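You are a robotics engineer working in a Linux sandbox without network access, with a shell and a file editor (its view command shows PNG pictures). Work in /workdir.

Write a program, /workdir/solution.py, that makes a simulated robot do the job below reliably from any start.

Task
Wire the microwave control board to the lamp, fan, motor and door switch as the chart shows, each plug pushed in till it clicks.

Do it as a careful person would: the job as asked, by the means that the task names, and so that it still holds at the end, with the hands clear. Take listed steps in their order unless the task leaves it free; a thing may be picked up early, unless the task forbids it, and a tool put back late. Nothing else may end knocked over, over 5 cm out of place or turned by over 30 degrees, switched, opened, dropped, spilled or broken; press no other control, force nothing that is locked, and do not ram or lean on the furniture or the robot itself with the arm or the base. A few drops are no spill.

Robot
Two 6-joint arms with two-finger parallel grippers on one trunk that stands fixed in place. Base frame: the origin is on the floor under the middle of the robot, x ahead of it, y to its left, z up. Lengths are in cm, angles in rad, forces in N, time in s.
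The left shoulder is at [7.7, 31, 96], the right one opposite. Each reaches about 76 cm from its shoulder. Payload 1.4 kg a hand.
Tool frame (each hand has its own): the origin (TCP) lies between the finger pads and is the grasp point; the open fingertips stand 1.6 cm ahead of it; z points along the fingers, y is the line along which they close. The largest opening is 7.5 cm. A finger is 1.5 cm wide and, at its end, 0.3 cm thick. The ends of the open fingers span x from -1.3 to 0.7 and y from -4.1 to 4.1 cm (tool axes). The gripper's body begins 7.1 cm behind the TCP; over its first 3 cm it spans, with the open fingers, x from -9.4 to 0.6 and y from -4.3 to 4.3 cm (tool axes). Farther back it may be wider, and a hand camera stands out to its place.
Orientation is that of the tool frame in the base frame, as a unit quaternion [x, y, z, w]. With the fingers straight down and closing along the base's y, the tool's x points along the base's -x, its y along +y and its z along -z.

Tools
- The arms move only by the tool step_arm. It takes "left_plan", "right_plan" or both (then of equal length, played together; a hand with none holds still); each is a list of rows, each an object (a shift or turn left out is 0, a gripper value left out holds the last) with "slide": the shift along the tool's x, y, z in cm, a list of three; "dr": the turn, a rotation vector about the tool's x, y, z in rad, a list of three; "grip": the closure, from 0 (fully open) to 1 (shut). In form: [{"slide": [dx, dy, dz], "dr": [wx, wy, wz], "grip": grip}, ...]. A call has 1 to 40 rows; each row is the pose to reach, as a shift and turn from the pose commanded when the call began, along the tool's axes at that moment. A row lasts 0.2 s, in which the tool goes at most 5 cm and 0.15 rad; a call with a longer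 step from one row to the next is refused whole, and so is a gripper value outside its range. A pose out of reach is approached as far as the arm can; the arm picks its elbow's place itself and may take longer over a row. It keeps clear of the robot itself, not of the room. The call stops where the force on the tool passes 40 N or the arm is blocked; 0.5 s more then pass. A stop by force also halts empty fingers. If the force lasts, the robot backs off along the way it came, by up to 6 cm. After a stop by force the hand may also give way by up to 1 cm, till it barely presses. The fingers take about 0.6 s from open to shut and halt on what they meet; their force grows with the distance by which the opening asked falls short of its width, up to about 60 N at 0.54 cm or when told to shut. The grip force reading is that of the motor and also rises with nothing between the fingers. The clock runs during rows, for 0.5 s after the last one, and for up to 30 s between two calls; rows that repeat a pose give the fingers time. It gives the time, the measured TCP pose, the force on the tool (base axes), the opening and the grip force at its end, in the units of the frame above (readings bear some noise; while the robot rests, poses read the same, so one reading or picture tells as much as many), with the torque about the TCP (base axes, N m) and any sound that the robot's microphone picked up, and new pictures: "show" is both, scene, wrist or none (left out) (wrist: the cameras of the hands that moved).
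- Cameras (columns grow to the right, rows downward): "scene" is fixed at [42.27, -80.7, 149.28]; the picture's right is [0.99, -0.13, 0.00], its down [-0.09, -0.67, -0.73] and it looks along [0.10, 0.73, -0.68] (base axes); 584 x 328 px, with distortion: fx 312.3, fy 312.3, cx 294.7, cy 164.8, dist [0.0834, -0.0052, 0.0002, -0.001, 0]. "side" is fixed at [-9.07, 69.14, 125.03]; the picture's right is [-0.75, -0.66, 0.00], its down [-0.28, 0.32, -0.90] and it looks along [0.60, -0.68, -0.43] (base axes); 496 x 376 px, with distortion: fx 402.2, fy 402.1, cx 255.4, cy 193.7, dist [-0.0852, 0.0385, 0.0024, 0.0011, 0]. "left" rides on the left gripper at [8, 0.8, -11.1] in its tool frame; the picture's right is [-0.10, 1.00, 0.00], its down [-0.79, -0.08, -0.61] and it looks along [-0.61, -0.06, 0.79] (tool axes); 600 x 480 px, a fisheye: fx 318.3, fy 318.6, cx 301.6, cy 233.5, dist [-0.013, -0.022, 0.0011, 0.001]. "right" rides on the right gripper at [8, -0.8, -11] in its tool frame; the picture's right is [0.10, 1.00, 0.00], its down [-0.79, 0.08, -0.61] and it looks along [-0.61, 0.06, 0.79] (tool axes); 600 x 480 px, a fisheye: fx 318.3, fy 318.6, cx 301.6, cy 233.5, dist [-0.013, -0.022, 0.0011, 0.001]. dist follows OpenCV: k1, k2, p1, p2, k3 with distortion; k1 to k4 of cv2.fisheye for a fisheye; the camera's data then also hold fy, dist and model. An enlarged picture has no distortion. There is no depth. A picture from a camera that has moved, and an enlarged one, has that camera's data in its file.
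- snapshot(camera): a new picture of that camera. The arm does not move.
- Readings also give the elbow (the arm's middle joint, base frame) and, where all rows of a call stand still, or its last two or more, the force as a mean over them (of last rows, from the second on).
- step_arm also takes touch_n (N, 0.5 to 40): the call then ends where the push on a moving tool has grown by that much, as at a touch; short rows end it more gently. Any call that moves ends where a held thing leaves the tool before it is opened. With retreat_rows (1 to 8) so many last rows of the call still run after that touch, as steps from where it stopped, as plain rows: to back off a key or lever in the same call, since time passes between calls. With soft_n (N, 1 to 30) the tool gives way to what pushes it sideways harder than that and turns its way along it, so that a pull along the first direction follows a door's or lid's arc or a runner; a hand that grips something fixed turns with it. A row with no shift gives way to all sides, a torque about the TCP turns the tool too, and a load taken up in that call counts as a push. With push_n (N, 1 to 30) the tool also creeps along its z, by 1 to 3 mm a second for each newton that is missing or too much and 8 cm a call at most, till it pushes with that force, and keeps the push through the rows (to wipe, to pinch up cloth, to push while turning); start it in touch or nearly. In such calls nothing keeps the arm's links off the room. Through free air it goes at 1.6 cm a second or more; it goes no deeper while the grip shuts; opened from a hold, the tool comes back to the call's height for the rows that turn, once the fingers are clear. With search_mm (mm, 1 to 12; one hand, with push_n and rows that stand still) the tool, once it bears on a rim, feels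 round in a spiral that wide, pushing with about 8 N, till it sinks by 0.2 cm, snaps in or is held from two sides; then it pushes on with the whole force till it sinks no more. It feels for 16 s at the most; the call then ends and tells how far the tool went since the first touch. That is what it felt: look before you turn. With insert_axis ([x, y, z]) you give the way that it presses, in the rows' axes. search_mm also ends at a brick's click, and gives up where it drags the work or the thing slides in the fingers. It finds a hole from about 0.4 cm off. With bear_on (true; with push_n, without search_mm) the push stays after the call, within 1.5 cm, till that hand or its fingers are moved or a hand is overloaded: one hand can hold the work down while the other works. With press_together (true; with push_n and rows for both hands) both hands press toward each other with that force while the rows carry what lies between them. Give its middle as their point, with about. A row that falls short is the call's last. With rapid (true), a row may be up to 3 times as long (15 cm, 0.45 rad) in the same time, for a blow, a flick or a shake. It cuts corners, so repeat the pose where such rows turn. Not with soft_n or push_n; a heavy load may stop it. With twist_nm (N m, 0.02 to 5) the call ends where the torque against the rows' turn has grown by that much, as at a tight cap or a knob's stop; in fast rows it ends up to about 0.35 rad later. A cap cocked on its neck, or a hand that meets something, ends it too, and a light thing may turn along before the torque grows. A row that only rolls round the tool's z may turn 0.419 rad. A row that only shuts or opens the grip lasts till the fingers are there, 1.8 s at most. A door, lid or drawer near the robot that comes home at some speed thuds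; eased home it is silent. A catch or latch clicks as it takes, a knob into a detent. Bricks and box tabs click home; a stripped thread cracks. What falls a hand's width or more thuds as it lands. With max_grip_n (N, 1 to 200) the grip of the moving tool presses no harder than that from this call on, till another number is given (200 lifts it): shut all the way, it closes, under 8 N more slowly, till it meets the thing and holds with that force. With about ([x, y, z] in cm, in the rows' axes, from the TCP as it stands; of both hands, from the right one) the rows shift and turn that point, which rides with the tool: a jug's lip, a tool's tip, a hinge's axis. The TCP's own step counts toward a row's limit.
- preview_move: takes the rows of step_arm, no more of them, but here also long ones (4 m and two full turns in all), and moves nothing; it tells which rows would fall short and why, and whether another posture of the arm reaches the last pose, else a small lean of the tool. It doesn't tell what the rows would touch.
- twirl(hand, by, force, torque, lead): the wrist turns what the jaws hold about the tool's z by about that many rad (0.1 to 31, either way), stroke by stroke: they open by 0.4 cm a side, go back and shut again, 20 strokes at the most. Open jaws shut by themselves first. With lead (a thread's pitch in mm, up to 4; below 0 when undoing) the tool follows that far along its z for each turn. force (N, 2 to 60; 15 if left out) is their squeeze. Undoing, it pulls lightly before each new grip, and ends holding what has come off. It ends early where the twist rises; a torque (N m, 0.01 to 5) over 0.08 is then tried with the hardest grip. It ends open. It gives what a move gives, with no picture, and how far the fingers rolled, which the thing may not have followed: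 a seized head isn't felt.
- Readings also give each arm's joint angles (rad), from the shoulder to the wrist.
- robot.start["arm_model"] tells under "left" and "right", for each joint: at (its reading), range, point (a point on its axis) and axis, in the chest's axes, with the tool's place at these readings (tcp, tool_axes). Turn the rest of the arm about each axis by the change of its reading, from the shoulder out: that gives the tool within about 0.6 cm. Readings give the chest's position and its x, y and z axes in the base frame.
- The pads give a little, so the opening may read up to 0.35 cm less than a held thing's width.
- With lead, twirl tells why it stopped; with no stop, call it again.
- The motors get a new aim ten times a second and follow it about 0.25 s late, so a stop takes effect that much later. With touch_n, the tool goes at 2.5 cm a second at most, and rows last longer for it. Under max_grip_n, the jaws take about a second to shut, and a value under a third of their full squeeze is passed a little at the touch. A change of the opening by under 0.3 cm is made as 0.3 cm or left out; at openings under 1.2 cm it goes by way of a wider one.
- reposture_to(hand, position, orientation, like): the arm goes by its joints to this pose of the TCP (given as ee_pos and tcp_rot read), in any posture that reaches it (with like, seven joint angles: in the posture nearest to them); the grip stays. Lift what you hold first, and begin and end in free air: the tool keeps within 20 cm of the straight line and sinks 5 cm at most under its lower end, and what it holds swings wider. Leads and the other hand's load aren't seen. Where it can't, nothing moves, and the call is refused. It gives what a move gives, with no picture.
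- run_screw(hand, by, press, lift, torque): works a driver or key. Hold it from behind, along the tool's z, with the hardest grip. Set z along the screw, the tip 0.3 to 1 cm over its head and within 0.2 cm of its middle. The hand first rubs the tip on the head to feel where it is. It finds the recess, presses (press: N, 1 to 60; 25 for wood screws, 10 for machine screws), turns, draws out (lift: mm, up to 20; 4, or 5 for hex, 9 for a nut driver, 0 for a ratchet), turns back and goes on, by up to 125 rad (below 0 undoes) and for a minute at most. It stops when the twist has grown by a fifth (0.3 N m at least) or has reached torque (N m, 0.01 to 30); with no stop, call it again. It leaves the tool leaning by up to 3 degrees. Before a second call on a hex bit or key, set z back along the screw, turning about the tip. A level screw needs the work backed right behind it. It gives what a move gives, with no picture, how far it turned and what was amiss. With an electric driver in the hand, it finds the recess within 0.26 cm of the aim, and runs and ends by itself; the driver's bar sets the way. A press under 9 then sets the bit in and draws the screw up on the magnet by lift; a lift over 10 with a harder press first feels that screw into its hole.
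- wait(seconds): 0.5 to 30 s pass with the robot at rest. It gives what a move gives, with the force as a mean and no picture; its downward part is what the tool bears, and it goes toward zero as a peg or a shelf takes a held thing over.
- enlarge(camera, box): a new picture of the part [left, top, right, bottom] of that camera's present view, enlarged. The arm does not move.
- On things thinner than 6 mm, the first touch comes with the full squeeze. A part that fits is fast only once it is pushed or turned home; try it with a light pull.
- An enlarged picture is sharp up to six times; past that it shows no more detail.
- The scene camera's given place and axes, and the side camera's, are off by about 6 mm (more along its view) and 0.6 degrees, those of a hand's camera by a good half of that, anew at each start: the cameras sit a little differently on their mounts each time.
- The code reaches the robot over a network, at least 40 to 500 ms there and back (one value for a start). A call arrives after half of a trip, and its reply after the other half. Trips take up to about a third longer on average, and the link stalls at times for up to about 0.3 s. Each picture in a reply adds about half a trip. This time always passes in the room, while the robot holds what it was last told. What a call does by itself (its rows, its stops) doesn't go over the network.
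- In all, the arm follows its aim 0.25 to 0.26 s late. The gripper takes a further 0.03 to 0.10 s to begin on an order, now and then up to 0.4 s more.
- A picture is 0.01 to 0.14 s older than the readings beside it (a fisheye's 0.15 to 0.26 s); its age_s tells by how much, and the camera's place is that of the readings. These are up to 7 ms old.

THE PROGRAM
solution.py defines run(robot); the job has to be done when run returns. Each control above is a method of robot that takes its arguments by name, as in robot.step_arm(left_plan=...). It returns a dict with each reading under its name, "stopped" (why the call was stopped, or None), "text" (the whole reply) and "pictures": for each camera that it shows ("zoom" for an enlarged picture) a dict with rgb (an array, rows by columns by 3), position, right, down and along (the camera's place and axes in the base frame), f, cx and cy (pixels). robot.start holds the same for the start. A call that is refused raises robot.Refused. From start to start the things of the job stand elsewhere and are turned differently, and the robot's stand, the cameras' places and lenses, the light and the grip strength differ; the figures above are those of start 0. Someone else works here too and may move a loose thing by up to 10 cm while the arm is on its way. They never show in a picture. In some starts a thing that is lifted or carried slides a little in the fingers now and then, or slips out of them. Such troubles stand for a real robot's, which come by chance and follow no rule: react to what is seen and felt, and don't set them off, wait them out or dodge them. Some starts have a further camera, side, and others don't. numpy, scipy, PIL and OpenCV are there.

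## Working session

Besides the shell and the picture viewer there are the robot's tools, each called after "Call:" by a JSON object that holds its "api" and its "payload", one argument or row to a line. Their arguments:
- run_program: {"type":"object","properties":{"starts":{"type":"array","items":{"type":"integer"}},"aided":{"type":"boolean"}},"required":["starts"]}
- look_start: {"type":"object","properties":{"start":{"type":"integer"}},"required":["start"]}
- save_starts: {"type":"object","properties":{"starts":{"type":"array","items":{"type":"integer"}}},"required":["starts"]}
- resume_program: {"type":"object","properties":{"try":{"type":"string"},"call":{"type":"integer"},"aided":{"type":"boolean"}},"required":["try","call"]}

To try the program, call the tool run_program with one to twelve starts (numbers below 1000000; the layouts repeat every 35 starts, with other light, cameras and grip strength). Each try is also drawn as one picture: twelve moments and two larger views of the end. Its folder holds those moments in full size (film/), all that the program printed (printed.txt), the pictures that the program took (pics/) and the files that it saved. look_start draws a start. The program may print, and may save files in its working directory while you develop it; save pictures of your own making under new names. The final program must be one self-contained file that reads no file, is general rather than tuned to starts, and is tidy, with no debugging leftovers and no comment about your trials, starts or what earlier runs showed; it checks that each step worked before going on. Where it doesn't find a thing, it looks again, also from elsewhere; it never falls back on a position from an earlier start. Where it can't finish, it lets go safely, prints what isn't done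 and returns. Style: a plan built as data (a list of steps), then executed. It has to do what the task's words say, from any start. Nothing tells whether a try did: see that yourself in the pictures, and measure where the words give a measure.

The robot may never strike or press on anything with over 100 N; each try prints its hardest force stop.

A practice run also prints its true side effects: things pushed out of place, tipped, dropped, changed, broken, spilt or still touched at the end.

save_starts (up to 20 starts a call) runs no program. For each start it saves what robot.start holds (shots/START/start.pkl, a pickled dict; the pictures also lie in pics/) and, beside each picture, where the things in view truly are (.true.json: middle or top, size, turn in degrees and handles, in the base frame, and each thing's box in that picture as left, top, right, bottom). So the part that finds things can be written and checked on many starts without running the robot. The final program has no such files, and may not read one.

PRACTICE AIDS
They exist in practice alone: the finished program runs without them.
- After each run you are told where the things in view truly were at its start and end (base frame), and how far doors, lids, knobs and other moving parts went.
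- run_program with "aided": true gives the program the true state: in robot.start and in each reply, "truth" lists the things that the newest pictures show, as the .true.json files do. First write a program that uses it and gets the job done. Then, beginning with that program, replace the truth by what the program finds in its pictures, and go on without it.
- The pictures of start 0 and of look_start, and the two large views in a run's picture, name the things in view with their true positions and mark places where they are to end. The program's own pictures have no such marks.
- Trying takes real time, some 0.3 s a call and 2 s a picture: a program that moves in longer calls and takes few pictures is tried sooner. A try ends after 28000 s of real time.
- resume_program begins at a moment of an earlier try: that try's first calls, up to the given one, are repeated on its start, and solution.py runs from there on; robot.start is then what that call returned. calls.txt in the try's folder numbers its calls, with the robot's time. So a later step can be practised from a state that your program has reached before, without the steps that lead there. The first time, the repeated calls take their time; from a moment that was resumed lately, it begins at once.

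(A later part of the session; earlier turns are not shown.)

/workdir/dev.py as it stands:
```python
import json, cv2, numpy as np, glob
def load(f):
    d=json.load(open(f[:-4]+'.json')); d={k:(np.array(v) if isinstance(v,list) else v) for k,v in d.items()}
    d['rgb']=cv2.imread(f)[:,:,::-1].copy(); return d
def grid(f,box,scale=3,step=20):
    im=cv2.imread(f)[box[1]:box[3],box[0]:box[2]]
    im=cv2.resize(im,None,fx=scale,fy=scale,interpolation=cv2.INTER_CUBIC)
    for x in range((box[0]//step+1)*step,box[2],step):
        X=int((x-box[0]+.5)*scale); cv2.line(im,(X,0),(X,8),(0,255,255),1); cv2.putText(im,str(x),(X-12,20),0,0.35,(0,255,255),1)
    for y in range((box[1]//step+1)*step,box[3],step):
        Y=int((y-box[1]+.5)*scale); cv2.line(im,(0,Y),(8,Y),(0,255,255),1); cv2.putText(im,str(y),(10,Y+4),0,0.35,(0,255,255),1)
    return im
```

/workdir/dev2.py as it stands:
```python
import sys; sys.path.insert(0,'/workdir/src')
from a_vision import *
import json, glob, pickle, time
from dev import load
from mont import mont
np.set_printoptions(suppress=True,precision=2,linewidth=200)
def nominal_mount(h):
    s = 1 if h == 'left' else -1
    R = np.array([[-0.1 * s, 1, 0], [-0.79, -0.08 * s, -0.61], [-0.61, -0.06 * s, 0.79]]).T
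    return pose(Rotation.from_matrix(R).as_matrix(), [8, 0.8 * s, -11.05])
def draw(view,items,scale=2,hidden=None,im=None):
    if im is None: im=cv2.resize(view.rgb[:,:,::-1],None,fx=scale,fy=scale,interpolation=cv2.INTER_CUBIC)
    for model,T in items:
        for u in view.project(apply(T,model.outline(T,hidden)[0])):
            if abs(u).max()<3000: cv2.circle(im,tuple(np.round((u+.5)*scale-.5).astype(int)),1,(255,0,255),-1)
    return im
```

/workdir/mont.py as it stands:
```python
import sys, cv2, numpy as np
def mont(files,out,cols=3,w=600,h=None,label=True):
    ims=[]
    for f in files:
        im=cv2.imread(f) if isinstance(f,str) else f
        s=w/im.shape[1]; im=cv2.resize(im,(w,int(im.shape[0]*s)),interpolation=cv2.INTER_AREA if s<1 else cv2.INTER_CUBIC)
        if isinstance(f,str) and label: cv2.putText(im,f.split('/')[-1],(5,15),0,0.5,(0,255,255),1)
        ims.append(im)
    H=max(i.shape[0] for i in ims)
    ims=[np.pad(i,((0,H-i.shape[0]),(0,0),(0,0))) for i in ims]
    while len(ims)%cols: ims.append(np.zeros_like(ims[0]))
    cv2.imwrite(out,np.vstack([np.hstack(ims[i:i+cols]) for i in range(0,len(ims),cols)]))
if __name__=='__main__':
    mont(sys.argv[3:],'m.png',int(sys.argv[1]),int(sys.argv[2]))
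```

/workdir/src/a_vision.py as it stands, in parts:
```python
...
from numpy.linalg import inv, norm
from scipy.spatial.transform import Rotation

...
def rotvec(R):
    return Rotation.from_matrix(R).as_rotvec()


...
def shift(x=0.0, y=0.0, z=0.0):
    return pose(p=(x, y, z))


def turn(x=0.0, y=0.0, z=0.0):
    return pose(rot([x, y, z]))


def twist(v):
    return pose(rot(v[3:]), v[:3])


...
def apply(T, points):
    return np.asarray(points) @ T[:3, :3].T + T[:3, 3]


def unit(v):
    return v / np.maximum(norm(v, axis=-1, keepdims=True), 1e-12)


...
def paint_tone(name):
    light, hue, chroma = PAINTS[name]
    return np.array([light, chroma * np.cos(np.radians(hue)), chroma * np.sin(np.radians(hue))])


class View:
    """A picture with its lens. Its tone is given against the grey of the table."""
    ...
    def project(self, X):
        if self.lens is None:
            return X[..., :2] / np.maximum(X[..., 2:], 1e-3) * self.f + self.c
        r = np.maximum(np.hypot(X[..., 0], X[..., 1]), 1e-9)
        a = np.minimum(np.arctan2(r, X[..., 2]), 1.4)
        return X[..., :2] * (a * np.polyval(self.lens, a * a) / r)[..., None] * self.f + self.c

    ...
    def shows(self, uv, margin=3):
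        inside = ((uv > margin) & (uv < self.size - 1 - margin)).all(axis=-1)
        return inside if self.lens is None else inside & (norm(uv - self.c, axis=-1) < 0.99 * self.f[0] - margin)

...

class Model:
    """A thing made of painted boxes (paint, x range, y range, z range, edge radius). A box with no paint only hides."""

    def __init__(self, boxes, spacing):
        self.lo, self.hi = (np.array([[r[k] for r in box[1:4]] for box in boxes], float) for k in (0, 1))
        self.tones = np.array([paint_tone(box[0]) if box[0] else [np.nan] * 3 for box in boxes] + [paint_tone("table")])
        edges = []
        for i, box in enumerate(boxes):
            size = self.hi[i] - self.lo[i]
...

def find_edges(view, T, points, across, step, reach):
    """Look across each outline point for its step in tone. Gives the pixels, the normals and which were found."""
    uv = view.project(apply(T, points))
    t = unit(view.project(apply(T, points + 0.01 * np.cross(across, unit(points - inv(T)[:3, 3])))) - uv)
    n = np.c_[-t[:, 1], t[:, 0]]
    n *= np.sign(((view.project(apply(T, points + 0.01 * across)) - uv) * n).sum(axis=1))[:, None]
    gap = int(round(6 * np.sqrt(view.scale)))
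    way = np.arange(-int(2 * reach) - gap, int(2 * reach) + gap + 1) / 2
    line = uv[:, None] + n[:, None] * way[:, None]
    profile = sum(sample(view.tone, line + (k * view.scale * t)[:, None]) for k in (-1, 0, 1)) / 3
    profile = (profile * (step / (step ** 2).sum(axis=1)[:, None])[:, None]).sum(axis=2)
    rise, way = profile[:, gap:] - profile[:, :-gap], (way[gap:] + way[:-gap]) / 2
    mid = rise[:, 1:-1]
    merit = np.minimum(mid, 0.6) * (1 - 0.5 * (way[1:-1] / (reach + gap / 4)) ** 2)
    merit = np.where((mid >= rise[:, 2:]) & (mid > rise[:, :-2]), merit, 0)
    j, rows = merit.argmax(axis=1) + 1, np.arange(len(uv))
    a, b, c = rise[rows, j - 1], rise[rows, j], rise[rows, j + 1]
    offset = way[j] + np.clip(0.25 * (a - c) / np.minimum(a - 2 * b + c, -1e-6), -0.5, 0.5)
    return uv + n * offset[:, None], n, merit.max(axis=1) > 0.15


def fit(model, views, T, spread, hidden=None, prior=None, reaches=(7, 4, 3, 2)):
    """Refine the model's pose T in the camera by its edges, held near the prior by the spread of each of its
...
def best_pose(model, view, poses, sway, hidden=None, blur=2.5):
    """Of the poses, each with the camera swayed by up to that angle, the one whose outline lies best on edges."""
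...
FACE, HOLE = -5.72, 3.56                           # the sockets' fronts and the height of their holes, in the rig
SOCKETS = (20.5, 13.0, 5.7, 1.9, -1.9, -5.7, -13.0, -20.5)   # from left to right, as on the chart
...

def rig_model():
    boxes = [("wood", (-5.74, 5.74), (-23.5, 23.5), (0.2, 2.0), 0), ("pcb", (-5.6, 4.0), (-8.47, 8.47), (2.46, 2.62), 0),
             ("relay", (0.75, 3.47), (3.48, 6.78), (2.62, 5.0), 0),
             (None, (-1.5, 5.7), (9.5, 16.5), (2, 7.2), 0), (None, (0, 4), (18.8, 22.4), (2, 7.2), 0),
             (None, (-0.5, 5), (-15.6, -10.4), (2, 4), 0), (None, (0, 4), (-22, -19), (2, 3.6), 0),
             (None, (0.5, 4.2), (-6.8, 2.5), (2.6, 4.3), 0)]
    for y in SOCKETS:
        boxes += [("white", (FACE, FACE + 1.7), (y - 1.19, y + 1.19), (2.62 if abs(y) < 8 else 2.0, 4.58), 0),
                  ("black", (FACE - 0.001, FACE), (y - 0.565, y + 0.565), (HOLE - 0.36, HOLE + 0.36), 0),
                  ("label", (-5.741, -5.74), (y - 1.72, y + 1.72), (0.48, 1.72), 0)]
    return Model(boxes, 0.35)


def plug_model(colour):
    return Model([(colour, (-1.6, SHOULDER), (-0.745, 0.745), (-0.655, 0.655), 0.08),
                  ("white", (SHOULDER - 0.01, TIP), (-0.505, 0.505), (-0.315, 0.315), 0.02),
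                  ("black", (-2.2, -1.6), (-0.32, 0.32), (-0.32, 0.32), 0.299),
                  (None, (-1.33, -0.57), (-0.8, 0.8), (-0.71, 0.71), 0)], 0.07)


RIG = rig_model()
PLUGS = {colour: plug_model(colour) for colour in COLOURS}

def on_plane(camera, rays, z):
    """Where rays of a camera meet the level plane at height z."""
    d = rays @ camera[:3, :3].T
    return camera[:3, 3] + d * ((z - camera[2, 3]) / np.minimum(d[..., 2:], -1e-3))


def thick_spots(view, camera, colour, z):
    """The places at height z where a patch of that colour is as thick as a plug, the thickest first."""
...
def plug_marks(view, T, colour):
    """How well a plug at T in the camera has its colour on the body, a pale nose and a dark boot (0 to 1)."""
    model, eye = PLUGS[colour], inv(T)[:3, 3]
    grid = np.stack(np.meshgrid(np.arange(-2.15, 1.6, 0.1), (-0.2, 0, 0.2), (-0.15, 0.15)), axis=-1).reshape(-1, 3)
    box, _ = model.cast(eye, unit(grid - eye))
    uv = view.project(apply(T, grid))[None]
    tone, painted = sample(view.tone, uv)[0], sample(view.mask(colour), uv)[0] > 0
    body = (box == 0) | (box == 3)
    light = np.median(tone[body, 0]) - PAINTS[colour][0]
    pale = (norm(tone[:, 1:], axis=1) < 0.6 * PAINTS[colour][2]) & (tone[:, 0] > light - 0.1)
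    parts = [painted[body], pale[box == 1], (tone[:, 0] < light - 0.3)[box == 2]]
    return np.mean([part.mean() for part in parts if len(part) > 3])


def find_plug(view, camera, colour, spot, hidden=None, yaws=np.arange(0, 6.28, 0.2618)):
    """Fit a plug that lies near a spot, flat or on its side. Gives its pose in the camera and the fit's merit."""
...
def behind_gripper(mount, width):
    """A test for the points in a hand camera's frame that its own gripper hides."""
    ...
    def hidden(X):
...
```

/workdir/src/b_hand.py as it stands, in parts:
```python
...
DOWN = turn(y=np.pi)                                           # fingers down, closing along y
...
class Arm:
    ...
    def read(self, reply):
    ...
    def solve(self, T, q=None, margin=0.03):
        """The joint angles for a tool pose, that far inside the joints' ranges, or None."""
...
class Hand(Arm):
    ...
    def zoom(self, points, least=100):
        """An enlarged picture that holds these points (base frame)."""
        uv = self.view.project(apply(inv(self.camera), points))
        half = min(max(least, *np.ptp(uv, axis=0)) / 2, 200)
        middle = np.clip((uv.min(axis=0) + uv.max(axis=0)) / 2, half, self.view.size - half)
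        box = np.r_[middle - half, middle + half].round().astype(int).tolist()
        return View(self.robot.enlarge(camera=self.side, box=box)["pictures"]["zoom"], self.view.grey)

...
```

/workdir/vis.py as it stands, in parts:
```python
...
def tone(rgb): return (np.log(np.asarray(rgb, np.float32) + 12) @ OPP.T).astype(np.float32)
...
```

View /workdir/runs/008_start0/m.png

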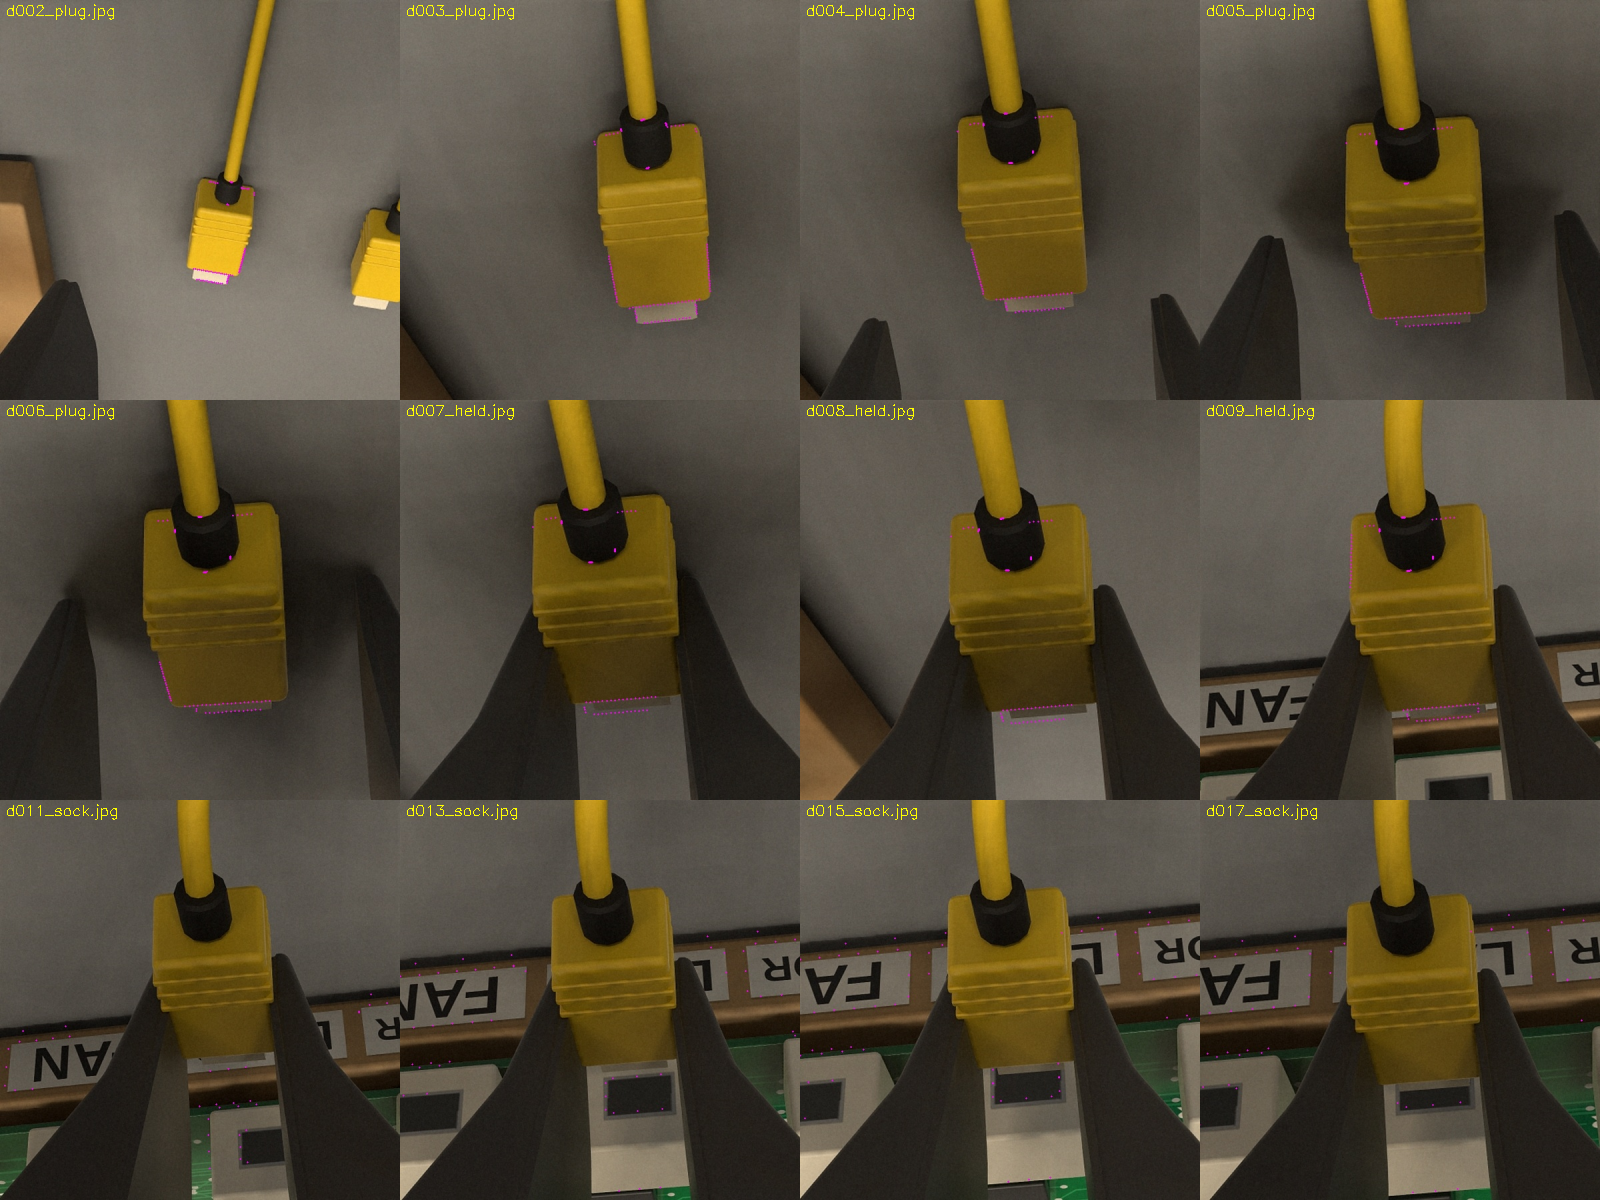

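```bash
cd /workdir/runs/008_start0 && ls pics | grep png | tr '\n' ' '; python3 - <<'E'
import sys; sys.path.insert(0,'/workdir')
import cv2, numpy as np, glob
from dev import grid
fs=sorted(glob.glob('pics/*zoom.png'))
a=grid(fs[2],(260,120,520,510),3,20); b=grid(fs[7],(190,120,470,510),3,20)
im=np.hstack([a,b]); im=(255*(im/255.)**0.7).astype(np.uint8)
cv2.imwrite('/workdir/m.png',im); print(fs[2],fs[7])
E
```

```text
000_left.png 000_right.png 000_scene.png 000_side.png 002_left.png 003_zoom.png 006_left.png 009_left.png 010_zoom.png 020_zoom.png 024_zoom.png 033_zoom.png 041_zoom.png 051_zoom.png 053_zoom.png 054_left.png 054_scene.png 055_left.png 055_scene.png 056_zoom.png 064_left.png 065_zoom.png 074_left.png 075_zoom.png 083_left.png 084_zoom.png 092_left.png 093_zoom.png 130_zoom.png 134_left.png 134_scene.png pics/020_zoom.png pics/053_zoom.png
```

View /workdir/m.png

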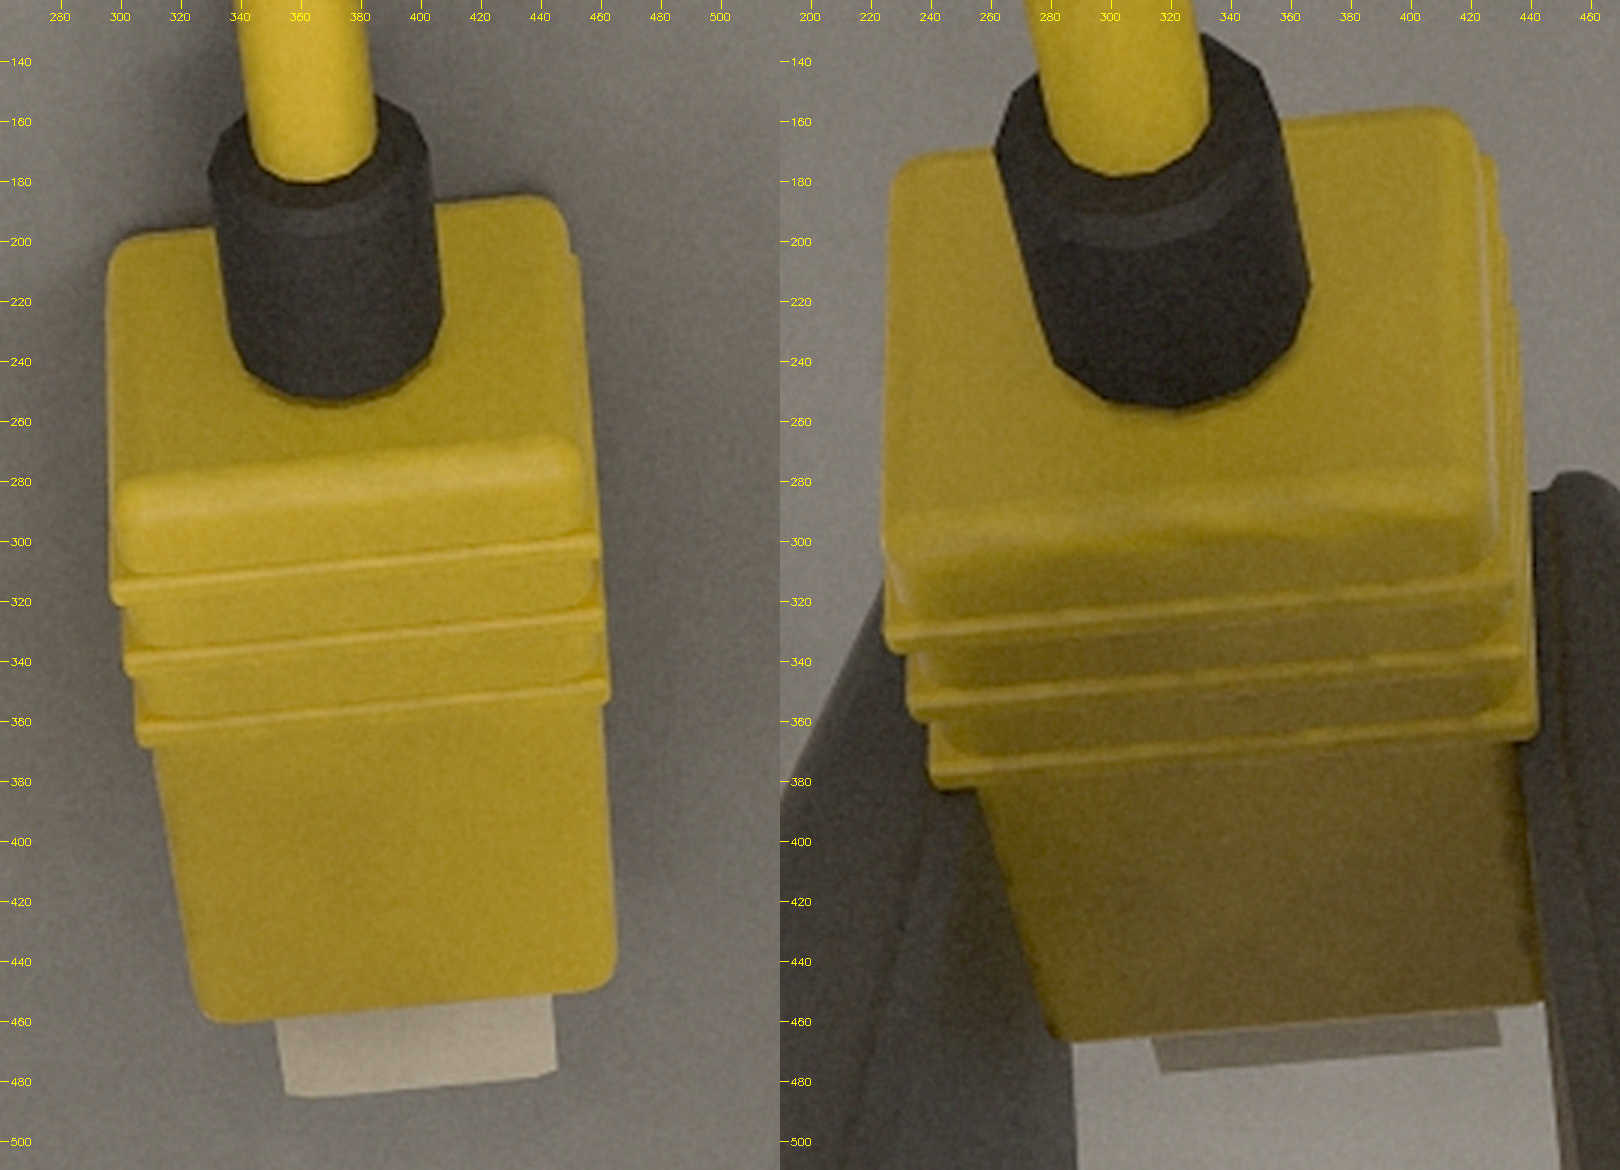

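View /workdir/runs/008_start0/film.png

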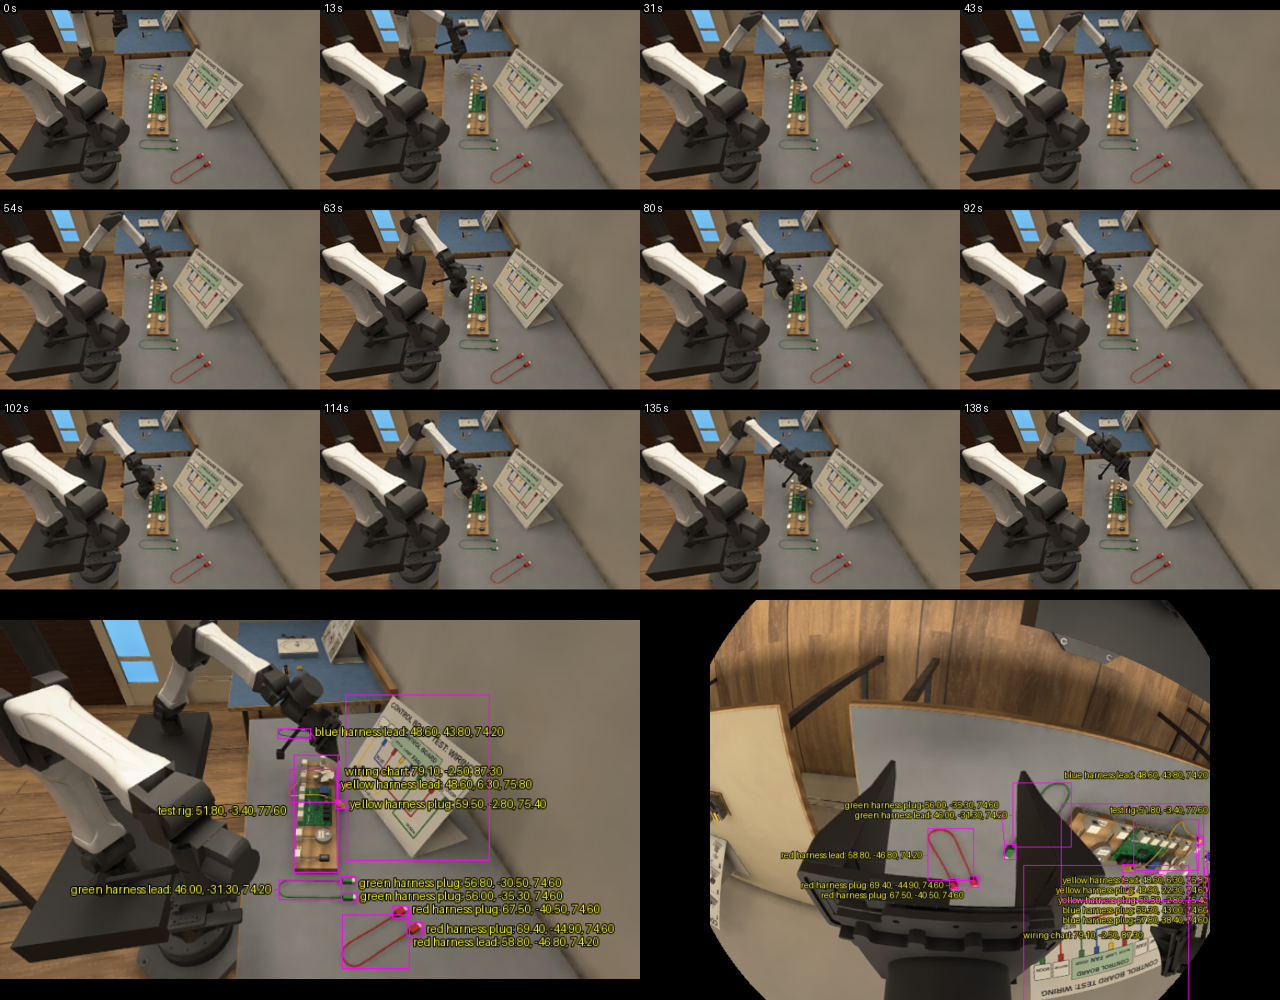

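```bash
cd /workdir && python3 - <<'E'
s=open('src/a_vision.py').read()
s=s.replace("from scipy.spatial.transform import Rotation","from scipy.spatial import ConvexHull\nfrom scipy.spatial.transform import Rotation")
old=s[s.index("class Model:"):s.index("def find_edges")]
new='''def block(xs, ys, zs, radius=0.0):
    """The corners of a box, with its edges rounded by the radius."""
    arc = np.radians([0, 30, 60, 90]) if radius else [0.0]
    ball = radius * np.array([(np.cos(a) * np.cos(b), np.sin(a) * np.cos(b), np.sin(b)) for a in arc for b in arc])
    middle, half = np.mean([xs, ys, zs], axis=1), np.ptp([xs, ys, zs], axis=1) / 2 - radius
    return np.concatenate([middle + (half + ball) * (x, y, z) for x in (-1, 1) for y in (-1, 1) for z in (-1, 1)])


def rod(*rings):
    """The corners of a twelve-sided rod along x, from rings (x, radius)."""
    return np.array([(x, r * np.cos(a), r * np.sin(a)) for x, r in rings for a in np.arange(12) * np.pi / 6])


def both(half):
    return -half, half


class Model:
    """A thing made of convex parts (paint, corners). A part with no paint only hides."""

    def __init__(self, parts, spacing):
        self.tones = np.array([paint_tone(p) if p else [np.nan] * 3 for p, _ in parts] + [paint_tone("table")])
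        planes, edges = [], []
        for paint, corners in parts:
            hull = ConvexHull(corners)
            planes.append(np.unique(hull.equations.round(6), axis=0))
            for i, neighbours in enumerate(hull.neighbors if paint else ()):
                for j in neighbours[neighbours > i]:
                    a, b = corners[np.intersect1d(hull.simplices[i], hull.simplices[j])]
                    if norm(a - b) > 0.14 and norm(hull.equations[i] - hull.equations[j]) > 1e-3:
                        count = int(np.clip(norm(a - b) / spacing, 2 + (norm(a - b) > 0.5), 50))
                        for t in (np.arange(count) + 0.8) / (count + 0.6):
                            edges.append([*(a + t * (b - a)), *unit(b - a), *hull.equations[i], *hull.equations[j]])
        self.planes, self.first = np.concatenate(planes), np.cumsum([0] + [len(p) for p in planes[:-1]])
        self.points, self.along, self.face_a, self.face_b = np.split(np.array(edges), [3, 6, 10], axis=1)

    def cast(self, eye, rays):
        """The part that each ray meets first (-1 for none), and how far off."""
        rate = rays @ self.planes[:, :3].T + 1e-12
        t = -(self.planes @ [*eye, 1]) / rate
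        near = np.maximum.reduceat(np.where(rate < 0, t, -1e6), self.first, axis=1)
        far = np.minimum.reduceat(np.where(rate > 0, t, 1e6), self.first, axis=1)
        t = np.where((near <= far) & (near > 0), near, 1e6)
        return np.where(t.min(axis=1) < 1e6, t.argmin(axis=1), -1), t.min(axis=1)

    def outline(self, T, hidden=None):
        """The edge points seen with the model at T in the camera: places, directions across, steps in tone."""
        eye = inv(T)[:, 3]
        rim = (self.face_a @ eye > 0) != (self.face_b @ eye > 0)
        points, rays = self.points[rim], self.points[rim] - eye[:3]
        across = unit(np.cross(self.along[rim], rays))
        (a, ta), (b, tb) = (self.cast(eye[:3], unit(rays + s * across)) for s in (0.001, -0.001))
        step = np.nan_to_num(self.tones[a] - self.tones[b])
        seen = (np.minimum(ta, tb) > norm(rays, axis=1) - 0.03) & (norm(step, axis=1) > 0.12)
        if hidden is not None:
            seen &= ~hidden(apply(T, points))
        return points[seen], across[seen], step[seen]


'''
s=s.replace(old,new)
old=s[s.index("def rig_model"):s.index("RIG = rig_model()")]
new='''def rig_model():
    boxes = [("wood", both(5.74), both(23.5), (0.2, 2.0)), ("pcb", (-5.6, 4.0), both(8.47), (2.46, 2.62)),
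             ("relay", (0.75, 3.47), (3.48, 6.78), (2.62, 5.0)),
             (None, (-1.5, 5.7), (9.5, 16.5), (2, 7.2)), (None, (0, 4), (18.8, 22.4), (2, 7.2)),
             (None, (-0.5, 5), (-15.6, -10.4), (2, 4)), (None, (0, 4), (-22, -19), (2, 3.6)),
             (None, (0.5, 4.2), (-6.8, 2.5), (2.6, 4.3))]
    for y in SOCKETS:
        boxes += [("white", (FACE, FACE + 1.7), (y - 1.19, y + 1.19), (2.62 if abs(y) < 8 else 2.0, 4.58)),
                  ("black", (FACE - 0.001, FACE), (y - 0.565, y + 0.565), (HOLE - 0.36, HOLE + 0.36)),
                  ("label", (-5.741, -5.74), (y - 1.72, y + 1.72), (0.48, 1.72))]
    return Model([(paint, block(*ranges)) for paint, *ranges in boxes], 0.35)


def plug_model(colour, w=0.75, h=0.65, r=0.12, x0=-1.6, xs=0.8, xt=1.6, nw=0.5, nh=0.3, rb=0.34, xb=-2.2, rw=0.765, rh=0.665, rx=-1.25, rd=0.3, rt=0.05):
    return Model([(colour, block((x0, xs), both(w), both(h), r)),
                  ("white", block((xs - 0.01, xt), both(nw), both(nh))),
                  ("black", rod((x0 + 0.01, rb), (xb + 0.05, rb), (xb, rb - 0.05))),
                  (None, rod((xb + 0.01, 0.23), (xb - 1.5, 0.3))),
                  *((colour, block((x - rt, x + rt), both(rw), both(rh))) for x in (rx, rx + rd, rx + 2 * rd))], 0.07)


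'''
s=s.replace(old,new)
s=s.replace("body = (box == 0) | (box == 3)","body = (box == 0) | (box > 3)")
open('src/a_vision.py','w').write(s)
E
grep -l . runs/00[345]*/pics/*zoom.json | wc -l; ls runs/00[345]*/pics/*zoom.png | tr '\n' ' '; python3 mont.py 8 200 runs/00[345]*/pics/*zoom.png
```

```text
21
runs/003_start0/pics/003_zoom.png runs/003_start0/pics/005_zoom.png runs/003_start0/pics/010_zoom.png runs/003_start0/pics/013_zoom.png runs/004_start0/pics/002_zoom.png runs/004_start0/pics/005_zoom.png runs/004_start0/pics/007_zoom.png runs/004_start0/pics/009_zoom.png runs/004_start0/pics/012_zoom.png runs/004_start0/pics/016_zoom.png runs/004_start0/pics/018_zoom.png runs/004_start0/pics/022_zoom.png runs/004_start0/pics/025_zoom.png runs/004_start0/pics/027_zoom.png runs/004_start0/pics/029_zoom.png runs/004_start0/pics/032_zoom.png runs/005_start0/pics/002_zoom.png runs/005_start0/pics/005_zoom.png runs/005_start0/pics/007_zoom.png runs/005_start0/pics/008_zoom.png runs/005_start0/pics/011_zoom.png 
```

View /workdir/m.png

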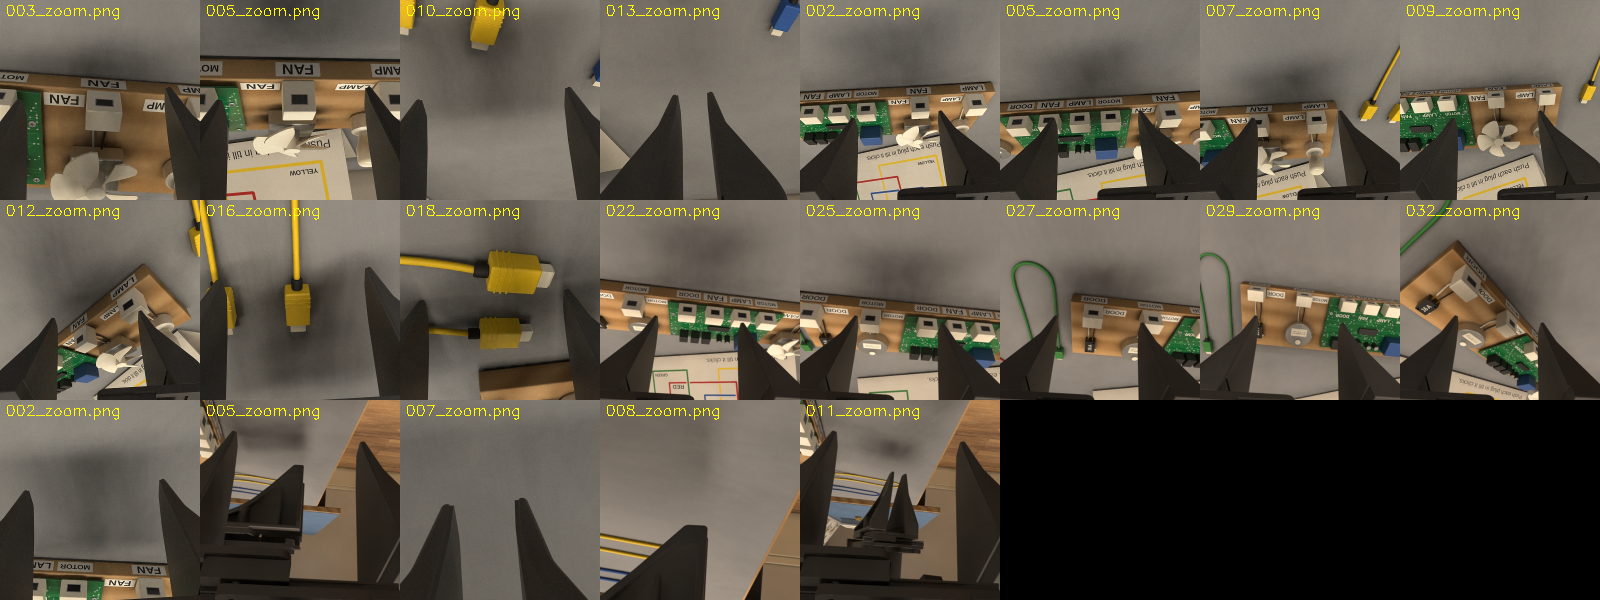

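```bash
cd /workdir && cat > cal1.py <<'E'
from dev2 import *
from scipy.spatial import cKDTree
np.set_printoptions(precision=3)
items=[('runs/004_start0/pics/016_zoom.png',7.5),('runs/004_start0/pics/018_zoom.png',7.5)]+[(f'runs/008_start0/pics/{n}_zoom.png',w) for n,w in (('010',7.5),('020',3.4),('024',3.4),('033',3.4),('041',3.4),('051',1.5),('053',1.5),('056',1.5))]
par=dict(w=0.75, h=0.65, r=0.12, x0=-1.6, xs=0.8, xt=1.6, nw=0.5, nh=0.3, rb=0.34, xb=-2.2, rw=0.765, rh=0.665, rx=-1.25, rd=0.3, rt=0.05)
M=plug_model('yellow',**par); PLUGS['yellow']=M
V=[]
mount=nominal_mount('left'); mount[:3,3]=[8.06,1.17,-11.6]
for f,w in items:
    g=View(load(f.split('pics')[0]+'pics/000_left.png')).grey
    v=View(load(f),g); hid=behind_gripper(mount,w); cam=v.given
    if w==1.5:
        B=inv(shift(-0.85,0,-0.3) @ turn(y=-.44) @ DOWN @ shift(-0.65,0,-1.6)) if 0 else inv(shift(-0.85,0,-0.5) @ turn(y=-.44) @ turn(y=np.pi) @ shift(-0.65,0,-1.6))
        T=best_pose(M,v,[inv(mount)@B@shift(d*.86,0,-d*.5) for d in (-.6,-.3,0,.3,.6)],0.04,hid,6)[0]
        T,q=fit(M,[v],T,(1,1,1,.03,.1,.03),hid); V.append([v,T,hid]); print(f,q); continue
    for sp in thick_spots(v,cam,'yellow',74.65)[:2]:
        best=(None,0)
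        for dz in (-1,0,1):
            s2=on_plane(cam,unit(apply(inv(cam),sp))[None],74.65+dz)[0]
            T,q=find_plug(v,cam,'yellow',s2,hid)
            if q>best[1]: best=(T,q)
        print(f,sp,best[1])
        if best[1]>0.6: V.append([v,best[0],hid])
names=[k for k in par if k not in('w','x0')]
def resid(M,v,T,hid,uv0,uv,n):
    P,a,_=M.outline(T,hid); u=v.project(apply(T,P)); nn=unit(v.project(apply(T,P+.01*a))-u)
    j=cKDTree(np.c_[u,nn*8]).query(np.c_[uv0,n*8])[1]
    return np.clip(((u[j]-uv)*n).sum(1),-5,5)
for it in range(6):
    M=plug_model('yellow',**par); Ms=[plug_model('yellow',**{**par,k:par[k]+0.002}) for k in names]
    A=[];R=[]
    for i,e in enumerate(V):
        v,T,hid=e; T,q=fit(M,[v],T,(1,1,1,.1,.1,.1),hid,reaches=(3,2)); e[1]=T
        P,a,st=M.outline(T,hid); k=v.shows(v.project(apply(T,P))); P,a,st=P[k],a[k],st[k]
        uv,n,ok=find_edges(v,T,P,a,st,2*v.scale); P,uv,n=P[ok],uv[ok],n[ok]; uv0=v.project(apply(T,P))
        r=((uv0-uv)*n).sum(1); J=np.zeros((len(r),len(names)+6*len(V)))
        r0=resid(M,v,T,hid,uv0,uv,n)
        for j,Mj in enumerate(Ms):
            d=resid(Mj,v,T,hid,uv0,uv,n)-r0; J[:,j]=np.where(abs(d)<0.7,d,0)/0.002
        for j in range(6): J[:,len(names)+6*i+j]=(((v.project(apply(T@twist(np.eye(6)[j]*1e-4),P))-uv)*n).sum(1)-r)/1e-4
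        w=1/(1+(r/1.5)**2); A.append(J*w[:,None]); R.append(r*w)
    A=np.vstack(A);R=np.concatenate(R); Hs=A.T@A+np.diag([400]*len(names)+[1,1,1,100,100,100]*len(V))
    d=-np.linalg.solve(Hs,A.T@R)
    for k,x in zip(names,d): par[k]+=x
    print(np.sqrt((R**2).mean()).round(3),{k:round(float(x),3) for k,x in par.items()})
print(dict(zip(names,np.sqrt(np.diag(np.linalg.inv(Hs))).round(3).tolist())))
ims=[]
for v,T,hid in V:
    im=draw(v,[(M,T)],scale=2,hidden=hid); u=(v.project(apply(T,[-.4,0,0]))*2).astype(int); im=np.pad(im,((400,400),(400,400),(0,0))); ims.append(im[u[1]+0:u[1]+800,u[0]+0:u[0]+800]); print((v.given@T)[:3,3],np.degrees(rotvec((v.given@T)[:3,:3])))
mont(ims,'m.png',4,450)
E
python3 cal1.py
```

```text
runs/004_start0/pics/016_zoom.png [52.595 29.522 74.65 ] 0.9871794871794872
runs/004_start0/pics/018_zoom.png [53.471 30.043 74.65 ] 0.9022988505747126
runs/004_start0/pics/018_zoom.png [52.066 25.797 74.65 ] 0.864406779661017
runs/008_start0/pics/010_zoom.png [50.632 24.273 74.65 ] 0.9934640522875817
runs/008_start0/pics/010_zoom.png [52.474 28.279 74.65 ] 1.0
runs/008_start0/pics/020_zoom.png [51.643 25.057 74.65 ] 0.9733333333333334
runs/008_start0/pics/024_zoom.png [51.62  25.288 74.65 ] 0.9719626168224299
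runs/008_start0/pics/033_zoom.png [51.719 25.308 74.65 ] 0.9
runs/008_start0/pics/041_zoom.png [51.528 25.356 74.65 ] 0.9
runs/008_start0/pics/051_zoom.png 0.7093023255813954
runs/008_start0/pics/053_zoom.png 0.7023809523809523
runs/008_start0/pics/056_zoom.png 0.8117647058823529
0.435 {'w': 0.75, 'h': 0.654, 'r': 0.102, 'x0': -1.6, 'xs': 0.808, 'xt': 1.593, 'nw': 0.507, 'nh': 0.305, 'rb': 0.34, 'xb': -2.253, 'rw': 0.78, 'rh': 0.665, 'rx': -1.257, 'rd': 0.305, 'rt': 0.048}
0.333 {'w': 0.75, 'h': 0.66, 'r': 0.106, 'x0': -1.6, 'xs': 0.813, 'xt': 1.591, 'nw': 0.509, 'nh': 0.306, 'rb': 0.341, 'xb': -2.303, 'rw': 0.785, 'rh': 0.663, 'rx': -1.252, 'rd': 0.303, 'rt': 0.047}
0.322 {'w': 0.75, 'h': 0.659, 'r': 0.107, 'x0': -1.6, 'xs': 0.812, 'xt': 1.585, 'nw': 0.509, 'nh': 0.303, 'rb': 0.341, 'xb': -2.321, 'rw': 0.785, 'rh': 0.657, 'rx': -1.251, 'rd': 0.301, 'rt': 0.047}
0.322 {'w': 0.75, 'h': 0.66, 'r': 0.11, 'x0': -1.6, 'xs': 0.811, 'xt': 1.582, 'nw': 0.509, 'nh': 0.302, 'rb': 0.342, 'xb': -2.336, 'rw': 0.785, 'rh': 0.656, 'rx': -1.25, 'rd': 0.3, 'rt': 0.046}
0.313 {'w': 0.75, 'h': 0.66, 'r': 0.108, 'x0': -1.6, 'xs': 0.812, 'xt': 1.584, 'nw': 0.509, 'nh': 0.303, 'rb': 0.341, 'xb': -2.348, 'rw': 0.785, 'rh': 0.654, 'rx': -1.249, 'rd': 0.299, 'rt': 0.046}
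0.312 {'w': 0.75, 'h': 0.66, 'r': 0.109, 'x0': -1.6, 'xs': 0.813, 'xt': 1.586, 'nw': 0.509, 'nh': 0.304, 'rb': 0.341, 'xb': -2.354, 'rw': 0.785, 'rh': 0.653, 'rx': -1.248, 'rd': 0.299, 'rt': 0.046}
{'h': 0.004, 'r': 0.013, 'xs': 0.005, 'xt': 0.011, 'nw': 0.003, 'nh': 0.005, 'rb': 0.001, 'xb': 0.01, 'rw': 0.002, 'rh': 0.01, 'rx': 0.007, 'rd': 0.004, 'rt': 0.005}
[53.599 29.112 73.683] [ -2.372   2.793 -20.879]
[53.653 29.047 73.708] [ -2.178   0.011 -23.986]
[51.979 24.668 73.86 ] [ -2.506  -0.339 -18.601]
[52.163 23.75  73.145] [ -1.127   2.583 -20.834]
[53.743 28.304 73.169] [ -1.395   3.082 -20.552]
[52.681 24.61  73.772] [ -0.279   2.385 -21.636]
[52.624 24.817 73.785] [ -0.684   2.254 -21.407]
[52.64  24.892 73.863] [ -0.179   2.841 -21.177]
[52.582 24.854 73.748] [ -0.437   2.886 -21.412]
[52.65  25.067 73.754] [ -0.297   1.85  -19.725]
[52.455 24.958 77.463] [ -0.507   2.157 -19.956]
[38.946  0.642 79.076] [  1.502   6.7   -11.335]
```

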